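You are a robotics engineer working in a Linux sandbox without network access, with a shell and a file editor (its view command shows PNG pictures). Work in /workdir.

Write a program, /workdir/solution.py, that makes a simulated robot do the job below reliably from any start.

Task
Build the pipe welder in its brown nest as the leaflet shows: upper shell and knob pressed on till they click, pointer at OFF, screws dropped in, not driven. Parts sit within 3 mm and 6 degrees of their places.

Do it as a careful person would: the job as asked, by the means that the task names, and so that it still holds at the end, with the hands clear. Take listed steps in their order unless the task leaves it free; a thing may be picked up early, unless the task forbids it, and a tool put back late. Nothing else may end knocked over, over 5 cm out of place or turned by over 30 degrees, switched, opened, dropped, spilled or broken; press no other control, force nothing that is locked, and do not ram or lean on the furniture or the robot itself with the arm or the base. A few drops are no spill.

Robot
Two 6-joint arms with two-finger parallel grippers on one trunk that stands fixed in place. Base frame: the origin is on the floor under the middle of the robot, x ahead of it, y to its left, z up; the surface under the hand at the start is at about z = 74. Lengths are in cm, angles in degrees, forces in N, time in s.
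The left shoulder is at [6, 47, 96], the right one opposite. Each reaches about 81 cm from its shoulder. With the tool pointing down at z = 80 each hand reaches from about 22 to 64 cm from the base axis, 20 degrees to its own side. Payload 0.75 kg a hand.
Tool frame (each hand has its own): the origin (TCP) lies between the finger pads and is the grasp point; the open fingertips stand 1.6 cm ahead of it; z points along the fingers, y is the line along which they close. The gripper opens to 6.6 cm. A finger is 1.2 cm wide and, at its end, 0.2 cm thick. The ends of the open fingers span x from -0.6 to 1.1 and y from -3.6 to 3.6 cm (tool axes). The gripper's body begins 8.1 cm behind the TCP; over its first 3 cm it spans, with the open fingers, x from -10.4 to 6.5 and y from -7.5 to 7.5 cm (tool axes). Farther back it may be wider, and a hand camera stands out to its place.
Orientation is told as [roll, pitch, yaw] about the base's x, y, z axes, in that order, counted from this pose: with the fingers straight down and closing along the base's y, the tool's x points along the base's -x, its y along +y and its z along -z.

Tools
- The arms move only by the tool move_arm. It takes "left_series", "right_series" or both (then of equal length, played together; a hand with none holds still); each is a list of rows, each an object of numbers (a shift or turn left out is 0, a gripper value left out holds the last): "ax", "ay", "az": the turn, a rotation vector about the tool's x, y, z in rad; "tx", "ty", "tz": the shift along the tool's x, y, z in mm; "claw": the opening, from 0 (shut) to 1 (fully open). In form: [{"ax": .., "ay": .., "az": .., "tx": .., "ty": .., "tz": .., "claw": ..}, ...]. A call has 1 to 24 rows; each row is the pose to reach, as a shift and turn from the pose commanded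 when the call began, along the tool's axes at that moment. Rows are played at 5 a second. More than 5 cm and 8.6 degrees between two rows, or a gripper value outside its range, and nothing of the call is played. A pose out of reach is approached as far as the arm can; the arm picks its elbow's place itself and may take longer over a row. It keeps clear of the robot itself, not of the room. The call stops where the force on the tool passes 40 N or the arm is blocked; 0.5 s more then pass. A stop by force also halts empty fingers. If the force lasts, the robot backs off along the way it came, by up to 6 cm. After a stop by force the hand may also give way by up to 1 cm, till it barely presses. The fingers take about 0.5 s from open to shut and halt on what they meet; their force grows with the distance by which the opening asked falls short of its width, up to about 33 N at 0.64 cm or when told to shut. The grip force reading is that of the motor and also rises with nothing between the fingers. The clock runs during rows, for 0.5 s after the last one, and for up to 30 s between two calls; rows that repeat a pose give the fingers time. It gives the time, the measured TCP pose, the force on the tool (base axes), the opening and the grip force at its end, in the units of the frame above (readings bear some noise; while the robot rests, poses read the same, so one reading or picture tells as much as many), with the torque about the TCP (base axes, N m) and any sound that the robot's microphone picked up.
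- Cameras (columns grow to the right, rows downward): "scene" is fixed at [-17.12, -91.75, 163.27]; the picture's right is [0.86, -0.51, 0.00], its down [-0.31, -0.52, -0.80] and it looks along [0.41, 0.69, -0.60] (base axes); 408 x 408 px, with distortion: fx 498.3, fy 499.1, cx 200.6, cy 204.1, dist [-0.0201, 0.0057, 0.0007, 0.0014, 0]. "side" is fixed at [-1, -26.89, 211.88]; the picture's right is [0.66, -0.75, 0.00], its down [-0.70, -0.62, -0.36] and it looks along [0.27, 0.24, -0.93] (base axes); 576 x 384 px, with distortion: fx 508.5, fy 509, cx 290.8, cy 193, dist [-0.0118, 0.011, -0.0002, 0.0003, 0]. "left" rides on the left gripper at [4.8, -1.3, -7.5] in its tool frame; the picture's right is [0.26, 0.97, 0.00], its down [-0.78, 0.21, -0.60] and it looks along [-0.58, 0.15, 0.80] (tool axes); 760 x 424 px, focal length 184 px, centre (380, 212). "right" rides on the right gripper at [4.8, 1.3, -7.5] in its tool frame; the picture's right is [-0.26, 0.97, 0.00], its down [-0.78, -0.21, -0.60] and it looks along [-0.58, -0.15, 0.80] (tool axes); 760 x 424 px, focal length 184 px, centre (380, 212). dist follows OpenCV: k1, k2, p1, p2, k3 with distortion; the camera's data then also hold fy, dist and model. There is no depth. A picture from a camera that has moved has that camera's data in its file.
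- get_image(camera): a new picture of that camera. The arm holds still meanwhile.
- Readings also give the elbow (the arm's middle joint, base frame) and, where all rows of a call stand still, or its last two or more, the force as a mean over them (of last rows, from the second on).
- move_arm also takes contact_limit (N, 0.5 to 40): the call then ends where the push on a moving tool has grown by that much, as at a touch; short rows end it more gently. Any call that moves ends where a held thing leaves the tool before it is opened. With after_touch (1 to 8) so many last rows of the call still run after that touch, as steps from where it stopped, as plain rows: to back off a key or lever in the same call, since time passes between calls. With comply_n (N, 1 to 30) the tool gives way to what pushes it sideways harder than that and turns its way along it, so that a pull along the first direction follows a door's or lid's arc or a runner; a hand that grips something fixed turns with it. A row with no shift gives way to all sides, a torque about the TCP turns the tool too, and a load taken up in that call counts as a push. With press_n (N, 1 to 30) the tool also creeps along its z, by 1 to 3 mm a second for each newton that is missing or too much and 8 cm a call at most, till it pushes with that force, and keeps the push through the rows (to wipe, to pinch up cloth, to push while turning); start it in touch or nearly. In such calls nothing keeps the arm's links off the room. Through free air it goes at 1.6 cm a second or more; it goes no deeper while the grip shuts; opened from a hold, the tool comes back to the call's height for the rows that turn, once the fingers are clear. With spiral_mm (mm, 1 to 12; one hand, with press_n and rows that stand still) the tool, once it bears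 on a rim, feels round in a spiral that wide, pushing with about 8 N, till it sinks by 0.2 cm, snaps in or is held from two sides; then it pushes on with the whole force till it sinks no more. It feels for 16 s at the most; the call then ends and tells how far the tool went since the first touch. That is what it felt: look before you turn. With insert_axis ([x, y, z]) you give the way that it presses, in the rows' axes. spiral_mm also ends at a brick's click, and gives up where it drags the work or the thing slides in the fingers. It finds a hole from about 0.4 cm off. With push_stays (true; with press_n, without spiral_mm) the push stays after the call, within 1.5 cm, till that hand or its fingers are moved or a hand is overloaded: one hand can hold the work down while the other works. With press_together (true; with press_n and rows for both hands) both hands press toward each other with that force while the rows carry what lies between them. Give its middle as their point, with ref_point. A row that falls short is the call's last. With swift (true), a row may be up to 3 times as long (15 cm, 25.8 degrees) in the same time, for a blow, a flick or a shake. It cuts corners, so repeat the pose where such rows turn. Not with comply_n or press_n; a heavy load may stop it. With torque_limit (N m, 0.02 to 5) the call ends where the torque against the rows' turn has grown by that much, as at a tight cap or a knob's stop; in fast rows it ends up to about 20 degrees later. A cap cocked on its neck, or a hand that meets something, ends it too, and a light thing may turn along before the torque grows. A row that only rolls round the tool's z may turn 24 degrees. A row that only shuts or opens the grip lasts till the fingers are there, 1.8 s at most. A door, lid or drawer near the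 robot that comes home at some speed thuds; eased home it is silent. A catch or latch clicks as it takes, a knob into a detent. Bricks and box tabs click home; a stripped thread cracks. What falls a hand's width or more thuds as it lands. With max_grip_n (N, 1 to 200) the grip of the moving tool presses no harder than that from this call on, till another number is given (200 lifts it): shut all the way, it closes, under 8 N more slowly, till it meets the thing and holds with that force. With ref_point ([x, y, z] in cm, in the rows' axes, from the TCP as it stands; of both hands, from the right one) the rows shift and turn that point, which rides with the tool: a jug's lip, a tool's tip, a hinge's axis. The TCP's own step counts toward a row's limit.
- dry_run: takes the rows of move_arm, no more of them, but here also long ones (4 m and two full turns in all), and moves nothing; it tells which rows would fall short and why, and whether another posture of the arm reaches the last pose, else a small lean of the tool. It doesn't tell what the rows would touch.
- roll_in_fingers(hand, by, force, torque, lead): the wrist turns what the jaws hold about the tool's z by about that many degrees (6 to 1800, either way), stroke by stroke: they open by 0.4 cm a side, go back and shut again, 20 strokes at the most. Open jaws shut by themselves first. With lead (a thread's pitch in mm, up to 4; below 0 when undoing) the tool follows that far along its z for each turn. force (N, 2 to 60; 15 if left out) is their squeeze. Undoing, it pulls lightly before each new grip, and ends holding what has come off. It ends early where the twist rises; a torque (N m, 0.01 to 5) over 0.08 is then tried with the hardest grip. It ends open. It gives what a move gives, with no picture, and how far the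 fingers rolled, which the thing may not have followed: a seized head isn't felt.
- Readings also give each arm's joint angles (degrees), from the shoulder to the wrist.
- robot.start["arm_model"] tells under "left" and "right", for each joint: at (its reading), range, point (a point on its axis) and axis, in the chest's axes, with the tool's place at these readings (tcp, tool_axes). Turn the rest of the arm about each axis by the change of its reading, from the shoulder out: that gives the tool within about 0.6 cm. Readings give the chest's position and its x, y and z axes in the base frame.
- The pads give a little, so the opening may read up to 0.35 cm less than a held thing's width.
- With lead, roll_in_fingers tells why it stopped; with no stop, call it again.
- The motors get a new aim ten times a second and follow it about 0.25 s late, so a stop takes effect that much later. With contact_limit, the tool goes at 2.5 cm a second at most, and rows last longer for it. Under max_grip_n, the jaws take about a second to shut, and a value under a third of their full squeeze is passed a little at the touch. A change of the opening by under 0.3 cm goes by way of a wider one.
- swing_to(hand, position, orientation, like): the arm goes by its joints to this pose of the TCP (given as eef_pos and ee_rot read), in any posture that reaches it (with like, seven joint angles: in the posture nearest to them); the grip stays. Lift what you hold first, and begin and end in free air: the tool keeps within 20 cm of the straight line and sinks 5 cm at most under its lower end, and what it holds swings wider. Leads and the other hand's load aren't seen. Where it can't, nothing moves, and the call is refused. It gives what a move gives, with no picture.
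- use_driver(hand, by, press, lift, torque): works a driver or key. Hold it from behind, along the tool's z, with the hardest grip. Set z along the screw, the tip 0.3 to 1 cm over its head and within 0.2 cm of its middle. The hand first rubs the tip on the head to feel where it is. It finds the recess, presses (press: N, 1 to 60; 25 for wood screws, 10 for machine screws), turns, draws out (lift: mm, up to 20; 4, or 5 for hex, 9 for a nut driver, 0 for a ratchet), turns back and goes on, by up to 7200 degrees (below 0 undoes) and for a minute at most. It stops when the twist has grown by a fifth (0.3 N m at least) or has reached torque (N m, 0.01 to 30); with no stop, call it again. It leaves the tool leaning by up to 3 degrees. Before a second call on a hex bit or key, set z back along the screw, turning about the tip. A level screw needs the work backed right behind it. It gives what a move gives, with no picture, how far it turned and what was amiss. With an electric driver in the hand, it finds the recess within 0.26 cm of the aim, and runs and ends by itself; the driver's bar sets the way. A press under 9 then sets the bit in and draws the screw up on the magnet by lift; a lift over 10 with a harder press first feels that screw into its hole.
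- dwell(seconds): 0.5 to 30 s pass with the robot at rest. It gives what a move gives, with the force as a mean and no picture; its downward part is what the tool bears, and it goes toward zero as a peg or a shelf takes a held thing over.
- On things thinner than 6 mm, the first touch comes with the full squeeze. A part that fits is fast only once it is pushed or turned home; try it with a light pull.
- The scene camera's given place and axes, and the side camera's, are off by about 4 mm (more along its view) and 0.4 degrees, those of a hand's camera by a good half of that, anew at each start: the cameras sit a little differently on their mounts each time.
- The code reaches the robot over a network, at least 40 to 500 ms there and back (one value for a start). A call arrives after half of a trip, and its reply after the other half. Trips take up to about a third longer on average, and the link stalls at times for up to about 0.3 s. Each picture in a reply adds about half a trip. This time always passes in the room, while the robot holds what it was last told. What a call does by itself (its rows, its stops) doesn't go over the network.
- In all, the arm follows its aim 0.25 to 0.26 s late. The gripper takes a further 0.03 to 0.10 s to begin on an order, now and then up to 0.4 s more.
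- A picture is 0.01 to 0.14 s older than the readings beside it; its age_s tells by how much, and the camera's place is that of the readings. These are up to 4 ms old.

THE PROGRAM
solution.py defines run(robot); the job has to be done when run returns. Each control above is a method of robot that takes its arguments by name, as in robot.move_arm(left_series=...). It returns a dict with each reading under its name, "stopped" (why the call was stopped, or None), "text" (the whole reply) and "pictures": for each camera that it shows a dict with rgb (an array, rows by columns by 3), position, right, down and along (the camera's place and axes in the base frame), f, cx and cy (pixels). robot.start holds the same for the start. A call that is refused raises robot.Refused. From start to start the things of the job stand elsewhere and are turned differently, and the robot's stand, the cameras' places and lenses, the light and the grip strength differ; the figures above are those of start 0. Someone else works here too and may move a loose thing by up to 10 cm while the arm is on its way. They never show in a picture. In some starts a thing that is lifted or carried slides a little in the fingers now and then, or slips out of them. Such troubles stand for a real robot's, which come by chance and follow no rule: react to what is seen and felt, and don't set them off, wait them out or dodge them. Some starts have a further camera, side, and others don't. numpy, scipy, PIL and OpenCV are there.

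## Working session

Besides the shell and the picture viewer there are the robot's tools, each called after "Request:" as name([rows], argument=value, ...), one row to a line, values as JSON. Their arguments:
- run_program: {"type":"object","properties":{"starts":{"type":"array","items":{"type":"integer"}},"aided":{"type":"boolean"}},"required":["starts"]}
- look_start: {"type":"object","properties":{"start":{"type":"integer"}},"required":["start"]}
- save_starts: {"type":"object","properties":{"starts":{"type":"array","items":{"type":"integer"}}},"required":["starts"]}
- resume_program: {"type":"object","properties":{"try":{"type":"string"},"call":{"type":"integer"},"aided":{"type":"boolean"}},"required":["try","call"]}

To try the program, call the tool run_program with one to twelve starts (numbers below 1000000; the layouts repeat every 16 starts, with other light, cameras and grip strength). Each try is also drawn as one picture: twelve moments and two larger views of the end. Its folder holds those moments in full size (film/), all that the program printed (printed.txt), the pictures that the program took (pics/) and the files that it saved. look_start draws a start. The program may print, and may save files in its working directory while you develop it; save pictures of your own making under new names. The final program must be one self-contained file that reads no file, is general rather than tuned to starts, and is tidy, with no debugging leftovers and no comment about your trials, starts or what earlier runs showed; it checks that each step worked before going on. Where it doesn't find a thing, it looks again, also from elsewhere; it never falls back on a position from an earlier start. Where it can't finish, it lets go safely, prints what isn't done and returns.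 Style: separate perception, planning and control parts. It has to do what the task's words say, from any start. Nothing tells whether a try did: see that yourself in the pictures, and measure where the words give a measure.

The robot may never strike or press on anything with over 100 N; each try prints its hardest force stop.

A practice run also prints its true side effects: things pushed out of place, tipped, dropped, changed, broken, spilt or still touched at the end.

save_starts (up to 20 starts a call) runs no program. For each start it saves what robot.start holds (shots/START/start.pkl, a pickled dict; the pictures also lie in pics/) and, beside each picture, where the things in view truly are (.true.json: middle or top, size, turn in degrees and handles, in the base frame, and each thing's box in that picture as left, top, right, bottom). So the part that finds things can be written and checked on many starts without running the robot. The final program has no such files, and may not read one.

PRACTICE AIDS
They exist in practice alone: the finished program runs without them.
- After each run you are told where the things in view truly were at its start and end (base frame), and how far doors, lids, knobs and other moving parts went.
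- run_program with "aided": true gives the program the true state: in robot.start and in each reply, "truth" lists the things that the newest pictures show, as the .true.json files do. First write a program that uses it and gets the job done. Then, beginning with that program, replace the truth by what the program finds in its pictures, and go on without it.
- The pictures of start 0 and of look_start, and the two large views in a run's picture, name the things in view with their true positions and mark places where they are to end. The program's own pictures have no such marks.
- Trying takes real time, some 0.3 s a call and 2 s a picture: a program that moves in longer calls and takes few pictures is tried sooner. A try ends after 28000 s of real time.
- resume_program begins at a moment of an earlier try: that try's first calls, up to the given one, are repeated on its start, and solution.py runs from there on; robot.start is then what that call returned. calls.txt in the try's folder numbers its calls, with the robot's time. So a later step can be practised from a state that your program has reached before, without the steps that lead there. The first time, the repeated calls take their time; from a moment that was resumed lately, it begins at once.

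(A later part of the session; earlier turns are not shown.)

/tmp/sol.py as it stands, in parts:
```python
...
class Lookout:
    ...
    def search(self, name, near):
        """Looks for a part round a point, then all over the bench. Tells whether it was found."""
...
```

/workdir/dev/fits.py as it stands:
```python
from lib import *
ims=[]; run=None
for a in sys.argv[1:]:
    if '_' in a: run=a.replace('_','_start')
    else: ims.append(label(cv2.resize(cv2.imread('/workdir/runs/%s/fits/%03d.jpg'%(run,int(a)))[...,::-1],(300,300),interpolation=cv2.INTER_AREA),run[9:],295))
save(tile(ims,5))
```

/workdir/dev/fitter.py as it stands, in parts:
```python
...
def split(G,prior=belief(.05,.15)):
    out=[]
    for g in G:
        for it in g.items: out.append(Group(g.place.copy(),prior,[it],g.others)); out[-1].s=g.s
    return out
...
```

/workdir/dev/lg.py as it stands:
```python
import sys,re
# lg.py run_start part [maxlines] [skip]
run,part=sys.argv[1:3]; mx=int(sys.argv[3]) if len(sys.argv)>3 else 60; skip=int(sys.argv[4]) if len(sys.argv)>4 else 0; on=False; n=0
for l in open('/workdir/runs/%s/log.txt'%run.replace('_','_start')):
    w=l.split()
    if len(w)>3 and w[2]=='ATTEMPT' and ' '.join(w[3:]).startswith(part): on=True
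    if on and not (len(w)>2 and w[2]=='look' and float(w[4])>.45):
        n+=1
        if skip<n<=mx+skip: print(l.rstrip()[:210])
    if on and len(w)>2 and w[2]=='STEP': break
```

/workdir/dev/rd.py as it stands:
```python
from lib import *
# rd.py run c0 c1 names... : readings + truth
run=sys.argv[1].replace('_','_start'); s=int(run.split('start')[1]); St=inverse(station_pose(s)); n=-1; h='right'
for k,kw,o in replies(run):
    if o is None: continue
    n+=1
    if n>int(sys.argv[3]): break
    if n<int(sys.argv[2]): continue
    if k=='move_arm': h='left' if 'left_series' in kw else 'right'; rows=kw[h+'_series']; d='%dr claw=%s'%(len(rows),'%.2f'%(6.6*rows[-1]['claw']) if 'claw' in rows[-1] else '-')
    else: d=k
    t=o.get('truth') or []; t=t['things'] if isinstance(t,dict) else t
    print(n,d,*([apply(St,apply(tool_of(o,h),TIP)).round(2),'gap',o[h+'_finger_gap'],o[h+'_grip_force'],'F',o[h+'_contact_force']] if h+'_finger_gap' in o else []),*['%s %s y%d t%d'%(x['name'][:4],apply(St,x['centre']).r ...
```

```bash
cd /workdir; python dev/lg.py 025_18 term 60 25 | grep -v 'shows\|measure\|ATTEMPT' | cut -c1-150; echo; python dev/lg.py 025_18 mica 70 41 | grep -v 'shows\|measure\|ATTEMPT\|found' | cut -c1-150; cd dev; python rd.py 025_18 462 472 term | cut -c1-150;  python rd.py 025_18 418 427 term | cut -c1-150
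```

```text
838 c470 open 3.38 3.41 0.10 0.70
851 c476 close terminal block sc 1.0 q 0.28 sup 0.56 [-2.7 -0.6 19.9|155.6 89.5 -0.2] lean 180 #108
851 c476 PLAN terminal block right 1.58 136 0 False 44.88
862 c481 grip terminal block [0.09 -0.06 -0.06] 1.50 20.80 4.20
864 c483 look right 0.45 295 [0.2 -0.1 0.0|-0.0 -0.0 -0.0]
864 c483 held terminal block 0.75 63 [0.1 -0.0 -0.2|0.1 -0.3 -0.0]  #110
871 c486 look right 0.35 365 [0.0 0.0 0.0|0.0 0.0 0.0]
871 c486 held terminal block 0.54 63 [0.3 -0.0 0.3|0.0 -2.4 -0.2]  #111
879 c493 open 2.78 2.80 0.00 0.10
894 c499 close terminal block sc 1.2 q 0.43 sup 0.42 [-19.4 -2.9 0.0|1.2 -0.3 -178.5] lean 90 #112
894 c499 PLAN terminal block right 1.58 52 0 False 39.59
913 c507 grip terminal block [-0.02 -0.04 0.07] 1.50 20.60 4.50
915 c509 held terminal block 0.46 99 [0.3 -0.0 0.4|0.0 -0.5 -0.0]  #114
921 c511 look right 0.24 249 [0.0 0.0 0.0|0.0 0.0 0.0]
921 c511 held terminal block 0.22 96 [-0.1 -0.0 0.3|0.1 -1.2 -0.0]  #115
929 c518 open 2.78 2.80 0.00 -2.10
941 c524 close terminal block sc 1.1 q 0.44 sup 0.48 [-1.0 -1.3 19.9|87.6 157.1 0.2] lean 180 #116
941 c524 PLAN terminal block right 1.58 -128 0 False 39.67
947 c526 look right 0.40 354 [-0.1 -0.2 -0.1|-0.0 0.0 -0.0]
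954 c530 grip terminal block [-0.07 0.06 0.03] 1.50 20.70 2.70
956 c532 held terminal block 0.55 57 [-0.1 0.0 -0.0|0.0 -0.5 -0.0]  #118
962 c534 held terminal block 0.68 57 [-0.2 -0.0 0.1|0.0 0.7 -0.0]  #119
971 c542 open 2.78 2.80 0.10 -0.70
972 c543 TRUTH terminal block [14.45 -7.68 -1.25] yaw 0 tilt 90
972 c543 STEP terminal block False cpu 92.35

441 c254 close mica shield sc 1.2 q 0.32 sup 0.41 [-6.1 -12.7 0.1|-90.4 0.3 -0.1] lean 90 #64
441 c254 PLAN mica shield right 3.16 -90 0 False 27.21
454 c262 grip mica shield [-0.11 0.11 -0.03] 0.00 15.10 9.50
457 c264 MISHAP the fingers missed the mica shield
468 c269 close mica shield sc 1.6 q 0.56 sup 0.35 [6.9 -28.9 0.8|-0.1 -0.0 177.1] lean 90 #66
468 c269 PLAN mica shield right 3.16 90 0 False 26.24
487 c278 grip mica shield [-0.04 -0.13 -0.22] 0.00 16.60 3.60
490 c280 MISHAP the fingers missed the mica shield
504 c286 close mica shield sc 2.0 q 0.54 sup 0.46 [7.1 -28.8 -0.1|0.3 -1.3 -178.7] lean 90 #68
504 c286 PLAN mica shield right 3.16 90 0 False 27.98
520 c294 grip mica shield [0.02 0.01 0.10] 3.11 19.60 5.00
522 c296 held mica shield 0.39 112 [0.9 0.1 1.2|-0.0 -0.7 0.3]  #70
532 c299 held mica shield 0.44 110 [0.3 0.1 0.5|-0.1 -1.6 0.3]  #71
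537 c304 open 4.36 4.33 0.00 3.90
551 c310 close mica shield sc 2.4 q 0.63 sup 0.43 [-1.2 -4.6 0.1|1.0 -0.7 -1.5] lean 90 #72
551 c310 PLAN mica shield right 3.16 -90 0 False 23.96
566 c317 grip mica shield [0.07 0.00 -0.07] 3.10 20.20 2.30
568 c319 held mica shield 0.36 105 [0.7 0.1 -4.4|0.0 -16.1 -0.2] other 0.23 #74
571 c321 look right 0.44 162 [-0.3 -0.1 -0.2|-0.0 0.0 0.0]
571 c321 held mica shield 0.40 105 [-0.4 0.0 -0.1|0.0 0.1 -0.0]  #75
576 c325 open 4.36 4.40 0.10 -1.10
587 c330 close mica shield sc 2.4 q 0.63 sup 0.42 [-30.8 -2.5 0.1|1.1 1.7 178.4] lean 90 #76
587 c330 PLAN mica shield right 3.16 90 0 False 24.83
601 c338 grip mica shield [-0.01 0.00 -0.05] 3.08 19.40 2.60
603 c340 held mica shield 0.36 110 [-0.9 -0.1 1.8|0.1 -7.2 -0.4] other 0.26 #78
611 c343 held mica shield 0.48 110 [-0.3 -0.1 -0.0|0.2 -0.4 -0.3]  #79
617 c348 open 4.36 4.30 0.10 4.70
618 c349 TRUTH mica shield [18.20 -13.82 -2.66] yaw 89 tilt 90
618 c349 STEP mica shield False cpu 63.32
462 23r claw=- [15.99 -4.38  2.52] gap 2.11 20.4 F [-1.7, -5.0, 2.6] term [14.  -3.4  2.5] y30 t179
463 get_image term [14.  -3.4  2.5] y30 t179
464 2r claw=- [16.06 -4.23  2.57] gap 2.11 20.1 F [3.2, 5.6, -4.1] term [14.1 -3.3  2.5] y31 t175
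465 3r claw=- [15.96 -4.18  2.49] gap 2.11 20.5 F [1.2, 1.6, -1.2] term [14.  -3.2  2.4] y31 t174
466 3r claw=- [15.84 -4.12  2.37] gap 2.11 19.9 F [1.3, 1.8, -0.5] term [13.9 -3.2  2.3] y31 t174
467 3r claw=- [15.78 -4.11  2.32] gap 2.11 19.6 F [-0.2, -1.3, 1.4] term [13.8 -3.2  2.3] y31 t174
468 3r claw=- [15.78 -4.1   2.13] gap 2.11 20.3 F [-2.6, -1.1, 5.8] term [13.8 -3.2  2.1] y31 t174
469 1r claw=- [15.96 -4.27  2.24] gap 2.11 20.3 F [-1.5, -2.3, 0.2] term [14.  -3.3  2.2] y31 t174
470 1r claw=3.38 [15.97 -4.27  2.3 ] gap 3.41 0.1 F [-1.4, -3.7, 0.7] term [13.9 -3.4  2. ] y30 t180
471 6r claw=- [16.24 -4.51  4.04] gap 3.41 0.0 F [4.0, 6.1, -4.9] term [13.9 -3.4  2. ] y30 t180
472 24r claw=6.60 [17.03 -3.9   7.2 ] gap 6.6 0.1 F [5.0, 4.6, -2.3] term [13.9 -3.4  2. ] y30 t180
418 get_image term [17.  17.2  1.1] y118 t8
419 6r claw=2.48 [17.06 17.45  1.95] gap 2.55 0.7 F [0.5, 0.3, 5.5] term [16.7 17.8  1.3] y118 t41
420 6r claw=2.48 [17.53 16.59  0.74] gap 2.5 0.0 F [-4.3, -2.0, 2.7] term [17.6 16.8  0.8] y8 t90
421 7r claw=2.48 [17.45 17.08  1.26] gap 2.5 0.0 F [-5.2, -2.6, 1.9] term [17.4 17.2  0.8] y57 t90
422 6r claw=2.48 [17.19 17.23  1.6 ] gap 2.5 0.0 F [-1.7, 0.0, 1.8] term [17.2 17.4  0.8] y31 t90
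423 1r claw=1.48 [17.18 17.25  1.6 ] gap 1.9 21.1 F [-0.7, -0.3, 5.6] term [17.1 17.6  0.8] y-74 t90
424 1r claw=0.00 [17.18 17.25  1.6 ] gap 1.9 21.1 F [0.0, -0.7, 5.5] term [17.1 17.6  0.8] y-64 t90
425 1r claw=2.48 [17.18 17.24  1.57] gap 2.5 0.0 F [-0.6, 0.5, 0.7] term [17.1 17.6  0.8] y-57 t90
426 6r claw=- [17.26 16.99  3.06] gap 2.5 0.1 F [3.5, 0.8, -3.9] term [17.1 17.6  0.8] y-61 t90
427 8r claw=- [17.39 16.71  7.11] gap 2.5 0.1 F [1.7, 2.0, -4.3] term [17.1 17.6  0.8] y-61 t90
```

```bash
cd /workdir; for d in runs/02[2345]_start*; do awk -v d=${d#runs/} '/ATTEMPT/{n=$4" "$5} /STOPPED/{s=$0; sub(/.*STOPPED stopped in /,"",s); print d, $2, n, "| after", p, "|", substr(s,1,52)} /slipped out|isn.t where/{print d,$2,n,"|",$6,$7,$8} !/look|STOPPED|SOUND/{p=$3" "$2}' $d/log.txt; done | cut -c1-150
```

```text
023_start12 c57  | after in c54 | row 1 (right hand): the held thing left the tool; th
023_start15 c22  | 2 slipped out
023_start15 c23  | after MISHAP c22 | row 1 (right hand): the held thing left the tool; th
023_start4 c253  | after in c250 | row 3 (right hand): the held thing left the tool; th
023_start5 c114  | after grip c113 | row 7 (right hand): the force on the tool passed its
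023_start7 c21  | after grip c20 | row 7 (right hand): the held thing left the tool; th
024_start16 c99 lower shell | after held c98 | row 8 (right hand): the held thing left the tool; th
024_start16 c107 lower shell | shell isn't where
024_start17 c704 screw 2 | after grip c703 | row 7 (left hand): the held thing left the tool; the
024_start19 c520 rocker switch | switch isn't where
024_start20 c448 terminal block | after down c446 | row 7 (right hand): the held thing left the tool; th
024_start24 c782 terminal block | after shows c780 | row 6 (right hand): the force on the tool passed its
024_start24 c809 terminal block | after shows c806 | row 6 (right hand): the force on the tool passed its
024_start24 c1291 blue capacitor | after held c1289 | row 6 (right hand): the force on the tool passed its
024_start28 c404 terminal block | after down c402 | row 7 (right hand): the held thing left the tool; th
024_start29 c626 terminal block | after down c624 | row 7 (right hand): the held thing left the tool; th
025_start18 c1063 screw 4 | after measure c1059 | row 1 (right hand): the force on the tool passed its
025_start18 c1064 screw 4 | after ATTEMPT c1063 | row 3 (right hand): the held thing left the tool; th
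025_start21 c415 mains inlet | after shows c412 | row 1 (right hand): the held thing left the tool; th
025_start21 c416 mains inlet | after ATTEMPT c415 | row 3 (right hand): the held thing left the tool; th
025_start21 c524 heater unit | after held c523 | row 6 (left hand): the force on the tool passed its 
025_start22 c137 lamp keeper | after shows c132 | row 1 (right hand): the held thing left the tool; th
025_start22 c138 lamp keeper | after ATTEMPT c137 | row 2 (right hand): the held thing left the tool; th
025_start22 c149 lamp keeper | after shows c146 | row 1 (right hand): the held thing left the tool; th
025_start22 c161 lamp keeper | after shows c157 | row 1 (right hand): the held thing left the tool; th
025_start22 c633 upper shell | shell isn't where
025_start23 c133 lamp keeper | keeper isn't where
025_start23 c157 lamp keeper | after shows c154 | row 1 (right hand): the held thing left the tool; th
025_start23 c168 lamp keeper | after shows c165 | row 1 (right hand): the held thing left the tool; th
025_start23 c169 lamp keeper | after ATTEMPT c168 | row 3 (right hand): the held thing left the tool; th
025_start23 c668 pointer knob | after shows c666 | row 1 (right hand): the held thing left the tool; th
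025_start27 c656 screw 3 | after grip c655 | row 7 (right hand): the held thing left the tool; th
025_start30 c567 upper shell | shell isn't where
025_start30 c649 screw 1 | after in c646 | row 3 (left hand): the held thing left the tool; the
025_start30 c755 screw 3 | after in c753 | row 3 (right hand): the held thing left the tool; th
025_start31 c192 lamp keeper | after shows c187 | row 1 (right hand): the held thing left the tool; th
025_start31 c193 lamp keeper | after ATTEMPT c192 | row 4 (right hand): the held thing left the tool; th
025_start31 c589 mains inlet | after shows c584 | row 1 (right hand): the held thing left the tool; th
025_start31 c590 mains inlet | after ATTEMPT c589 | row 5 (right hand): the held thing left the tool; th
```

```bash
cd /workdir/dev; python fits.py 025_18 100 104 105 108 112 113 116 64 66 68
```

```text
(no output)
```

View /workdir/v/a.png

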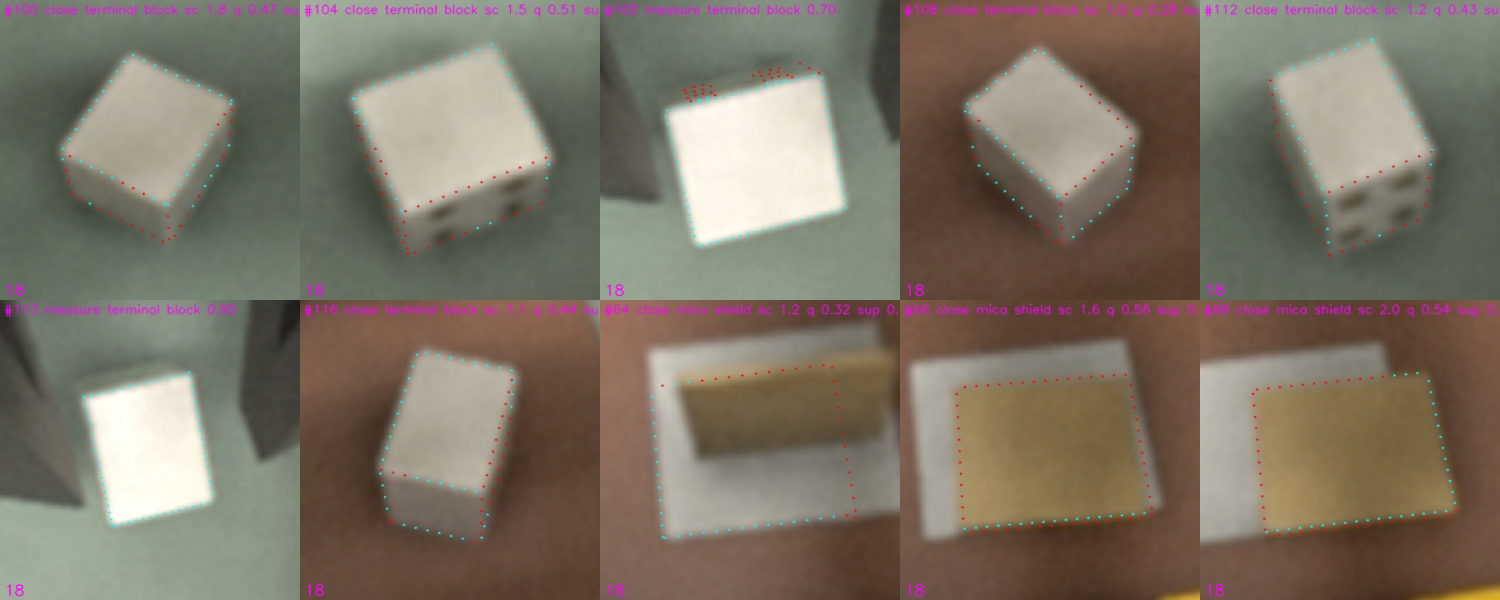

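```bash
cd /workdir; python - <<'E'
import re,glob,collections
S=collections.defaultdict(list); N=collections.defaultdict(list)
for d in sorted(glob.glob('runs/02[45]_start*')):
    cur=None; n=0
    for l in open(d+'/log.txt'):
        w=l.split()
        if len(w)>3 and w[2]=='PLAN': n=0
        if len(w)>3 and w[2]=='TRY':
            n+=1; name=w[3][:4]
            m=re.search(r'land \((\S+) (\S+) (\S+) F(\S+)\)',l)
            if float(m[4])>=5.5 and n==1: S[name].append(m[3])
        if len(w)>3 and w[2]=='open' and n: N[name].append(n); n=0
        if 'go in' in l: N[name].append('X'); n=0
for k in N: print(k,'tries',*N[k],'| first contact',*S[k])
E
grep -h -B3 "isn't where" runs/025_start*/log.txt | cut -c1-120
```

```text
shaf tries X 1 1 1 1 1 1 1 | first contact 6.3 0.5
term tries X 2 2 1 1 1 X 1 1 | first contact 1.1 1.1 5.2 0.4 1.8 3.9 0.8 1.0 0.7 1.2
blue tries X X X X 6 3 4 2 2 1 1 | first contact -0.5 4.7 2.0 2.4 2.0 0.4 1.8 -18.0 0.2
heat tries X X X X X X X X X X X X X 1 2 2 1 1 1 2 1 1 2 1 2 2 1 1 1 2 1 | first contact -1.6 -2.1 -1.8 -1.0 -1.2 2.3 3.7 -1.1 -7.1 -7.0 -7.2 -8.0 -7.2 -7.5 -0.5 -7.2 -7.3 2.7 3.0 -6.6 -6.7 -11.8 -1.9 -8.1 -7.3 -1.6 -7.6
uppe tries X X X X X X X X X X X X X X X 1 5 4 4 4 3 3 1 1 1 1 1 1 2 1 1 1 1 1 | first contact -0.7 -0.5 1.2 1.8 1.6 1.2 1.6 7.9 4.3 5.2 5.7 5.3 4.9 -1.3
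mica tries X X 2 4 4 6 4 1 4 | first contact 0.3 3.0 1.7 1.1 1.1 0.2
lowe tries 1 1 1 1 1 1 1 1 | first contact
red tries 1 1 1 1 1 1 1 1 | first contact -0.4
gree tries 1 1 1 1 1 1 1 1 | first contact
lamp tries 1 2 2 1 1 2 1 | first contact 3.8 -0.6
dial tries 1 1 1 2 1 1 2 | first contact 1.1
rock tries 5 1 3 X 1 1 1 2 | first contact -1.6 2.6 0.0 0.9
main tries X 1 3 1 2 1 1 1 | first contact -0.7 1.4 -0.4 0.9 -1.0
poin tries 1 1 1 1 1 | first contact
scre tries 3 2 1 1 3 1 2 2 2 1 1 5 5 1 1 3 2 2 2 6 2 2 | first contact -0.5 -0.6 1.0 -0.8
1276 c633 look right 0.55 389 [0.2 -0.0 -0.1|-0.0 0.0 0.0] 
1276 c633 measure upper shell 0.04 367 [-0.5 1.0 0.0|0.1 -0.0 0.7] #172
1276 c633 shows upper shell -0.40 of 58.3 
1276 c633 MISHAP the upper shell isn't where it was 
--
246 c133 look right 0.68 304 [0.3 0.0 0.4|0.0 -0.0 -0.0] 
246 c133 measure lamp keeper 0.04 125 [0.1 0.5 -0.0|-0.0 0.0 -0.0] #31
246 c133 shows lamp keeper -0.99 of 3.6 
246 c133 MISHAP the lamp keeper isn't where it was 
--
914 c567 look right 0.69 474 [0.3 -0.1 0.3|-0.0 -0.0 0.0] 
914 c567 measure upper shell 0.06 372 [-0.9 0.0 -0.0|-0.1 0.0 2.5] #168
914 c567 shows upper shell -0.14 of 57.2 
914 c567 MISHAP the upper shell isn't where it was 
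```

```bash
cd /workdir; python dev/lg.py 025_18 mains 60 | grep 'TRY\|held\|PLAN\|grip\|close\|down' | cut -c1-190; echo; python dev/lg.py 025_23 rock 60 | grep 'TRY\|held\|PLAN\|grip\|close\|down' | cut -c1-190 | head -16; echo; python dev/lg.py 025_31 term 60 | grep 'TRY\|held\|PLAN\|grip\|close\|down' | cut -c1-190 | head -14
```

```text
1201 c678 close mains inlet sc 0.8 q 0.60 sup 0.26 [-0.4 -0.7 -0.0|-0.0 0.0 -1.5] lean 0 #159
1201 c678 PLAN mains inlet right 1.88 16 0 True 13.82
1219 c686 grip mains inlet [0.06 0.10 0.08] 1.81 21.20 0.90
1221 c688 held mains inlet 0.41 83 [1.5 -0.0 -2.2|0.0 25.3 -0.0] other 0.29 #161
1226 c690 held mains inlet 0.52 82 [-0.1 -0.0 -0.0|0.0 -0.4 0.0]  #163
1237 c696 TRY mains inlet no (0.8 0.1 2.4 F3) land (-0.9 0.4 1.4 F7) ease (-1.3 0.6 1.3 F6) sweep (-0.9 -0.3 1.6 F6) raster (-0.4 -1.5 1.5 F11)
1238 c698 held mains inlet 0.57 81 [-0.1 0.0 -0.0|0.0 -0.2 -0.0]  #165
1248 c704 TRY mains inlet no (0.1 -0.4 2.2 F2) land (-0.4 -0.1 1.9 F8) ease (-0.8 0.1 1.8 F6) sweep (-1.6 -0.2 1.4 F8) raster (-3.8 -0.6 0.4 F3) (-3.9 -0.5 0.2 F5)
1250 c706 held mains inlet 0.54 80 [-0.0 0.0 0.0|-0.0 -0.1 0.0]  #167
1260 c712 TRY mains inlet no (-0.2 0.1 1.9 F4) land (-1.4 0.2 1.1 F7) ease (-1.6 0.2 1.0 F6) sweep (-2.5 0.3 0.5 F7) raster (0.7 -1.8 1.8 F4) (0.6 -1.7 1.7 F6)
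1261 c714 held mains inlet 0.57 80 [-0.0 -0.0 0.0|0.0 -0.3 -0.0]  #169
1275 c722 TRY mains inlet no (0.0 0.1 2.2 F2) land (-0.8 0.4 1.5 F8) ease (-1.1 0.4 1.4 F5) sweep (-1.1 -0.2 1.3 F6) raster (-3.7 0.4 0.1 F3) (-3.6 0.4 0.2 F4)
1276 c724 held mains inlet 0.54 81 [-0.1 0.0 -0.0|-0.0 -0.0 0.0]  #171
1288 c730 TRY mains inlet no (-0.2 -0.0 1.9 F3) land (-1.2 0.3 1.3 F7) ease (-1.5 0.4 1.2 F7) sweep (-1.8 0.4 1.0 F8) raster (-1.2 -1.5 1.1 F5)
1289 c732 held mains inlet 0.57 82 [-0.0 0.0 -0.0|-0.0 0.0 0.0]  #173
1298 c737 TRY mains inlet no (0.1 0.1 2.1 F3) land (-1.3 0.7 1.0 F6) ease (-1.9 0.8 0.7 F6) sweep (-2.1 0.8 0.5 F6) raster (-1.6 -0.4 0.5 F6)
1299 c739 held mains inlet 0.50 84 [-0.3 -0.0 -0.1|0.0 -0.2 -0.1]  #175
1310 c744 TRY mains inlet no (-0.1 -0.6 1.5 F5) land (-0.1 -0.6 1.5 F5) sweep (-1.8 1.4 0.9 F6) raster (0.8 -2.5 2.2 F5)
1311 c746 held mains inlet 0.50 85 [-0.0 0.0 0.0|0.0 -0.2 -0.0]  #177
1323 c752 TRY mains inlet no (-0.5 0.1 1.5 F4) land (-1.1 0.4 1.1 F5) sweep (-1.3 -0.4 0.7 F7) raster (-3.5 0.7 -0.2 F5)
1325 c754 held mains inlet 0.48 82 [0.0 0.0 0.0|0.0 -0.2 0.0]  #179
1334 c759 TRY mains inlet no (-0.2 0.3 2.2 F4) land (-1.3 0.5 1.3 F7) ease (-1.5 0.6 1.2 F7) sweep (-1.4 -0.4 1.2 F6) raster (-1.3 -1.5 1.1 F7)
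1335 c761 held mains inlet 0.48 82 [-0.0 -0.0 -0.0|0.0 -0.1 -0.0]  #181
1347 c768 TRY mains inlet no (0.3 0.7 2.1 F3) land (-0.3 0.7 1.7 F7) ease (-0.5 0.7 1.6 F5) sweep (-1.2 0.4 0.9 F5) raster (-3.2 -0.5 -0.1 F4) (-3.2 -0.5 -0.2 F5)
1370 c780 close mains inlet sc 0.6 q 0.48 sup 0.23 [-1.0 -5.9 -0.0|1.2 -0.8 2.0] lean 0 #182
1370 c780 PLAN mains inlet right 1.48 0 0 True 0.55
1382 c787 grip mains inlet [0.04 0.06 -0.04] 1.39 21.20 2.90
1384 c789 held mains inlet 0.33 83 [-0.3 -0.0 0.1|0.0 -0.2 0.0]  #184

687 c388 close rocker switch sc 1.8 q 0.71 sup 0.48 [0.0 0.0 -0.1|0.0 0.0 2.1] lean 0 #106
687 c388 PLAN rocker switch right 1.88 0 0 True 1.21
706 c396 grip rocker switch [0.04 -0.19 -0.10] 1.78 28.80 5.40
708 c398 held rocker switch 0.36 97 [-0.8 -0.0 -2.2|-0.1 -0.2 0.1]  #108
711 c400 held rocker switch 0.39 96 [-0.1 0.0 -0.0|-0.0 -0.2 0.0]  #110
718 c403 TRY rocker switch no (0.1 -0.0 2.6 F6) land (0.1 -0.0 2.6 F6) sweep (-0.3 -0.1 2.5 F4) raster (-1.3 0.8 2.2 F5)
720 c405 held rocker switch 0.37 98 [0.1 -0.0 0.1|-0.0 0.1 0.0]  #112
731 c411 TRY rocker switch no (-0.3 0.4 2.5 F2) land (-0.3 0.4 2.4 F6) ease (-0.4 0.5 2.3 F8) sweep (-0.4 0.5 2.3 F8) raster (0.3 -0.6 2.1 F6)
732 c413 held rocker switch 0.39 98 [-0.1 -0.0 -0.0|0.0 0.0 -0.0]  #114
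741 c418 TRY rocker switch no (0.1 -0.4 2.2 F3) land (-0.3 -0.1 2.1 F7) ease (-0.3 -0.0 2.1 F7) sweep (-0.4 0.1 2.0 F5) raster (-2.1 1.2 2.0 F8)
742 c420 held rocker switch 0.38 98 [-0.1 -0.0 -0.1|-0.0 -0.3 0.0]  #116
754 c426 TRY rocker switch no (0.6 1.0 2.1 F4) land (0.6 1.0 2.0 F5) sweep (0.1 1.4 2.0 F9) raster (-0.3 -0.2 1.4 F12)
756 c428 held rocker switch 0.35 98 [0.1 0.0 0.0|0.0 0.2 -0.1]  #118
766 c433 TRY rocker switch IN (-0.0 -0.1 2.0 F5) land (-0.0 -0.1 2.0 F5) sweep (0.0 -0.6 2.0 F4) raster (-0.4 -1.9 -3.8 F1)
766 c434 held rocker switch 0.41 99 [-0.9 -0.0 -0.9|0.0 -7.1 -0.0] other 0.28 #119
768 c436 held rocker switch 0.40 98 [0.0 0.0 0.0|0.0 0.3 -0.1]  #121

654 c357 close terminal block sc 1.7 q 0.36 sup 0.54 [-0.2 0.1 0.1|-0.0 0.0 -0.4] lean 0 #89
654 c357 PLAN terminal block right 1.58 32 0 True 18.65
668 c365 grip terminal block [-0.04 -0.02 0.02] 1.48 33.10 2.90
670 c367 held terminal block 0.41 104 [0.2 0.0 0.6|-0.0 0.2 0.0]  #91
674 c369 held terminal block 0.54 89 [0.0 -0.0 0.1|0.0 -0.5 -0.0]  #93
686 c375 TRY terminal block no (-1.3 -0.1 2.8 F2) land (-2.0 0.2 0.8 F2) raster (0.6 1.0 -0.7 F3) (0.3 1.3 -0.7 F4)
688 c377 held terminal block 0.60 103 [0.1 0.0 -0.0|-0.1 0.0 0.1]  #95
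696 c381 TRY terminal block no (0.1 1.1 2.0 F3) land (-0.3 1.0 0.5 F2) raster (0.2 1.3 -0.3 F2) (-0.0 1.1 -1.9 F2)
698 c383 held terminal block 0.52 87 [-0.1 0.0 0.1|-0.1 -0.6 -0.0]  #97
710 c389 TRY terminal block no (2.3 -1.8 1.0 F5) land (1.9 -1.4 1.0 F5) raster (-1.6 2.0 0.8 F2) (-1.7 2.0 0.7 F6)
712 c391 held terminal block 0.61 104 [0.0 0.0 -0.0|-0.1 0.2 0.0]  #99
723 c396 TRY terminal block no (0.3 2.5 4.7 F2) land (-0.1 2.9 0.5 F5) raster (-1.2 1.6 0.4 F7)
725 c398 held terminal block 0.49 104 [-0.1 0.0 0.1|-0.1 -0.9 0.1]  #101
737 c404 TRY terminal block no (-0.4 0.0 2.8 F1) land (-0.6 0.4 2.1 F2) raster (-1.3 0.4 1.0 F2) (-1.7 0.6 0.8 F1)
```

```bash
cd /workdir; wc -l src/*.py; cat src/g_arm.py
```

```text
   227 src/a_geometry.py
   263 src/b_shapes.py
   264 src/c_vision.py
   118 src/d_scene.py
    47 src/da_station.py
   253 src/db_evidence.py
    97 src/dc_screw.py
   132 src/e_kinematics.py
    66 src/f_eye.py
   195 src/g_arm.py
   267 src/h_plan.py
   194 src/i_look.py
   392 src/j_work.py
    14 src/k_run.py
  2529 total


FULL_GAP = 6.6
TIP = np.array([TIP_X, 0.0, TIP_Z])


class Mishap(Exception):
    """A step can't go on as planned."""


class Arm:
    """Moves a hand to true poses, allowing for the sag and the friction of its joints."""

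    def __init__(self, robot, side, sounds):
        self.robot, self.side, self.sounds = robot, side, sounds
        self.chain = Chain(robot.start["arm_model"][side], robot.start["chest position"])
        self.calibration = Calibration(self.chain)
        self._take(robot.start)
        self.camera = HandCamera(robot.start["pictures"][side], self.read_pose, self.calibration)
        self.heading = np.zeros(6)
        self.trim = np.zeros(3)
        self.aim, self.aim_lost = self._command(self.joints, self.heading), True

    def _take(self, reply):
        angles = Rotation.from_euler("xyz", reply[self.side + "_ee_rot"], degrees=True)
        self.read_pose = pose(reply[self.side + "_eef_pos"], angles.as_matrix()) @ DOWN
        self.joints = self.chain.solve(self.read_pose)
        self.gap = reply[self.side + "_finger_gap"]
        self.force, self.grip = np.array(reply[self.side + "_contact_force"]), reply[self.side + "_grip_force"]
        self.reply = reply
        self.sounds += re.findall("snap|pop", str(reply.get("heard", "")))

    @property
    def tool(self):
        return self.calibration.tool(self.joints)

    def _slack(self, joints):
        """How far each joint sags from its command, and how far friction holds it to either side of that."""
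        tool, points, _ = self.chain.frames(joints)
        outward = about_z(np.radians(joints[0]))[:, 0]
        elbow, wrist, hand = (np.array([points[2], points[3], tool[:3, 3]]) - points[0]) @ outward / 50
        sag = np.array([0, 0.38 * elbow + 0.66 * wrist + 0.33 * hand, 1.0 * (wrist - elbow) + 0.2 * (hand - elbow),
                        0, 0.6 * (hand - wrist) - 0.12, 0])
        return sag, np.array([0.17, 0.3, 0.25, 0.15, 0.28, 0.2]) + 0.45 * np.abs(sag)

    def _command(self, joints, heading):
        """The pose to command so that joints moving with a heading (-1 to 1 each) come to these angles."""
        sag, friction = self._slack(joints)
        return shifted(self.chain.forward(joints - sag + heading * friction), self.trim)

    def _send(self, aims, gap=None, **options):
        """Plays commanded poses."""
        steps, last = [], self.aim
        for aim in aims:
            count = int(max(length(aim[:3, 3] - last[:3, 3]) / 4.8, angle_between(last, aim) / 8.3)) + 1
            steps += [blend(last, aim, (k + 1) / count) for k in range(count)]
            last = aim
        for first in range(0, len(steps), 24):
            rows = []
            for aim in steps[first:first + 24]:
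                step = inverse(self.aim) @ aim
                rows.append(dict(zip(("tx", "ty", "tz", "ax", "ay", "az"),
                                     np.r_[10 * step[:3, 3], spin_vector(step)].tolist())))
                if gap is not None:
                    rows[-1]["claw"] = float(np.clip(gap / FULL_GAP, 0, 1))
            self._take(self.robot.move_arm(**{self.side + "_series": rows}, **options))
            self.aim = aim
            if self.reply["stopped"]:
                self.heading, self.trim, self.aim = np.zeros(6), np.zeros(3), self.read_pose
                self.aim_lost = True
                raise Mishap(self.reply["stopped"])

    def _follow(self, path, gap=None, **options):
        """Leads the joints through a list of angles."""
        aims, last = [], self.joints
        for joints in path:
            self.heading = np.clip(self.heading + (joints - last) / 0.15, -1, 1)
            aims.append(self._command(joints, self.heading))
            last = joints
        self._send(aims, gap, **options)

    def _line(self, start, end, step):
        """The joints along a straight line of the tool; it slows down toward its end."""
        count = int(max(length(end[:3, 3] - start[:3, 3]) / step, angle_between(start, end) / 6)) + 1
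        shares = np.r_[np.arange(1, count), count - 0.35, count] / count
        return [self.calibration.joints(blend(start, end, share)) for share in shares]

    def glide(self, *tools, step=2.0, gap=None, **options):
        """Moves in straight lines through tool poses, by about step cm in a row."""
        path, last = [], self.tool
        for tool in tools:
            path += self._line(last, tool, step)
            last = tool
        self._follow(path, gap, **options)

    def _swing(self, start, end):
        """The joints along the way that turns them all evenly."""
        samples = [self.chain.forward(start + (end - start) * share) for share in np.linspace(0, 1, 9)]
        count = int(sum(max(length(b[:3, 3] - a[:3, 3]) / 4.0, angle_between(a, b) / 7.5)
                        for a, b in zip(samples, samples[1:]))) + 1
        return [start + (end - start) * share for share in np.r_[0.4, np.arange(1, count), count - 0.35, count] / count]

    def travel(self, tool, gap=None, cruise=0.0):
        """Moves through free air to a tool pose, crossing over with the fingertips no lower than a height."""
        if self.aim_lost:
            self.find_aim()
        self.trim = np.zeros(3)
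        start = self.tool
        rise, over = (shifted(end, max(0.0, cruise - apply(end, TIP)[2]) * UP) for end in (start, tool))
        path = self._line(start, rise, 2.5)[:-2] + [self.calibration.joints(rise)]
        path += self._swing(path[-1], self.calibration.joints(over))
        if over[2, 3] > tool[2, 3] + 0.01:
            path += self._line(over, tool, 2.5)
        self._follow(path, gap)
        sag, friction = self._slack(self.joints)
        lag = np.clip(self.joints - self.chain.solve(self.aim), sag - friction - 0.3, sag + friction + 0.3)
        self.aim = self.chain.forward(self.joints - lag)
        droop = tool[2, 3] - self.tool[2, 3]
        self.trim = UP * (min(droop, 1.0) if droop > 0.2 else 0.0)

    def find_aim(self):
        """Gives the arm a known command again. The hand has to be in free air."""
        aim = self._command(self.joints, np.zeros(6))
        angles = Rotation.from_matrix((aim @ DOWN)[:3, :3]).as_euler("xyz", degrees=True)
        self.aim_lost = False
        try:
            self._take(self.robot.swing_to(hand=self.side, position=aim[:3, 3].tolist(), orientation=angles.tolist(),
                                           like=self.reply[self.side + "_joint angles"]))
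            self.aim = aim
        except self.robot.Refused:
            pass

    def push(self, *shifts, gap=None, **options):
        """Shifts the command as it stands by each of some vectors in turn, one in a row."""
        self._send([shifted(self.aim, shift) for shift in shifts], gap, **options)

    def sweep(self, *shifts):
        """Takes the fingertips to each of some offsets in turn: sideways by the wrist alone, up or down by the arm."""
        wrist = apply(self.aim, [0, 0, -self.chain.hand])
        lever = apply(self.aim, TIP) - wrist
        self._send([pose(wrist + shift * UP, spin(np.cross(UP, shift) / lever[2])) @ pose(-wrist) @ self.aim
                    for shift in shifts])

    def rise(self, height, gap=None):
        """Lifts the hand straight up, gently at first."""
        start = self.tool
        lifts = [lift for lift in (0.15, 0.35, 0.6, 1.0, 1.6, 2.4, 3.5, 5.0, 7.0) if lift < height] + [height]
        self._follow([self.calibration.joints(shifted(start, lift * UP)) for lift in lifts], gap)

    def sink(self, depth, step=0.12):
        """Lowers the command of a hand that last moved down."""
        count = int(abs(depth) / step) + 1
        self.push(*[-UP * depth * (k + 1) / count for k in range(count)])

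    def relax(self):
        """Stops pressing on what the hand touches."""
        self.heading = np.zeros(6)
        self._send([self._command(self.joints, self.heading)])

    def axes_at(self, tool):
        """Outward from the shoulder, sideways and up, as rows."""
        return about_z(np.radians(self.chain.bearing(tool[:3, 3]))).T

    def home_in(self, tool, point=TIP, across=0.08, along=0.12, tries=4, gap=None):
        """Brings a point of the tool to its place in a pose, always arriving from the same side.

        Returns what is left of the way.
        """
        outward, sideways, _ = self.axes_at(tool)
        side = sideways * (-1 if self.side == "right" else 1)
        for attempt in range(tries):
            run_up = shifted(tool, 0.9 * UP - 0.35 * outward + 0.35 * side)
            path = self._line(self.tool, run_up, 1.5)[:-1]
            path[-1] = self.calibration.joints(run_up)
            path += [self.calibration.joints(shifted(tool, lift * UP + short * (side - outward)))
                     for lift, short in ((0.8, 0.1), (0.65, 0), (0.35, 0), (0.12, 0), (0, 0))]
            self._follow(path, gap)
            miss = apply(tool, point) - apply(self.tool, point)
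            if self.force[2] > 5.5:
                self.trim = self.trim + max(miss[2], 0.15) * UP
            elif length(miss[:2]) < across and abs(miss[2]) < along:
                break
            else:
                self.trim = self.trim + np.clip(miss, -1, 1) * (1.0 if attempt == 0 else 0.75)
        return miss

    def set_gap(self, gap, **options):
        self._send([self.aim], gap, **options)

    def look(self):
        """A view from the hand's camera."""
        reply = self.robot.get_image(camera=self.side)
        self.sounds += re.findall("snap|pop", str(reply.get("heard", "")))
        picture = reply["pictures"][self.side]
        return picture, self.camera.view(picture, self.gap)
```

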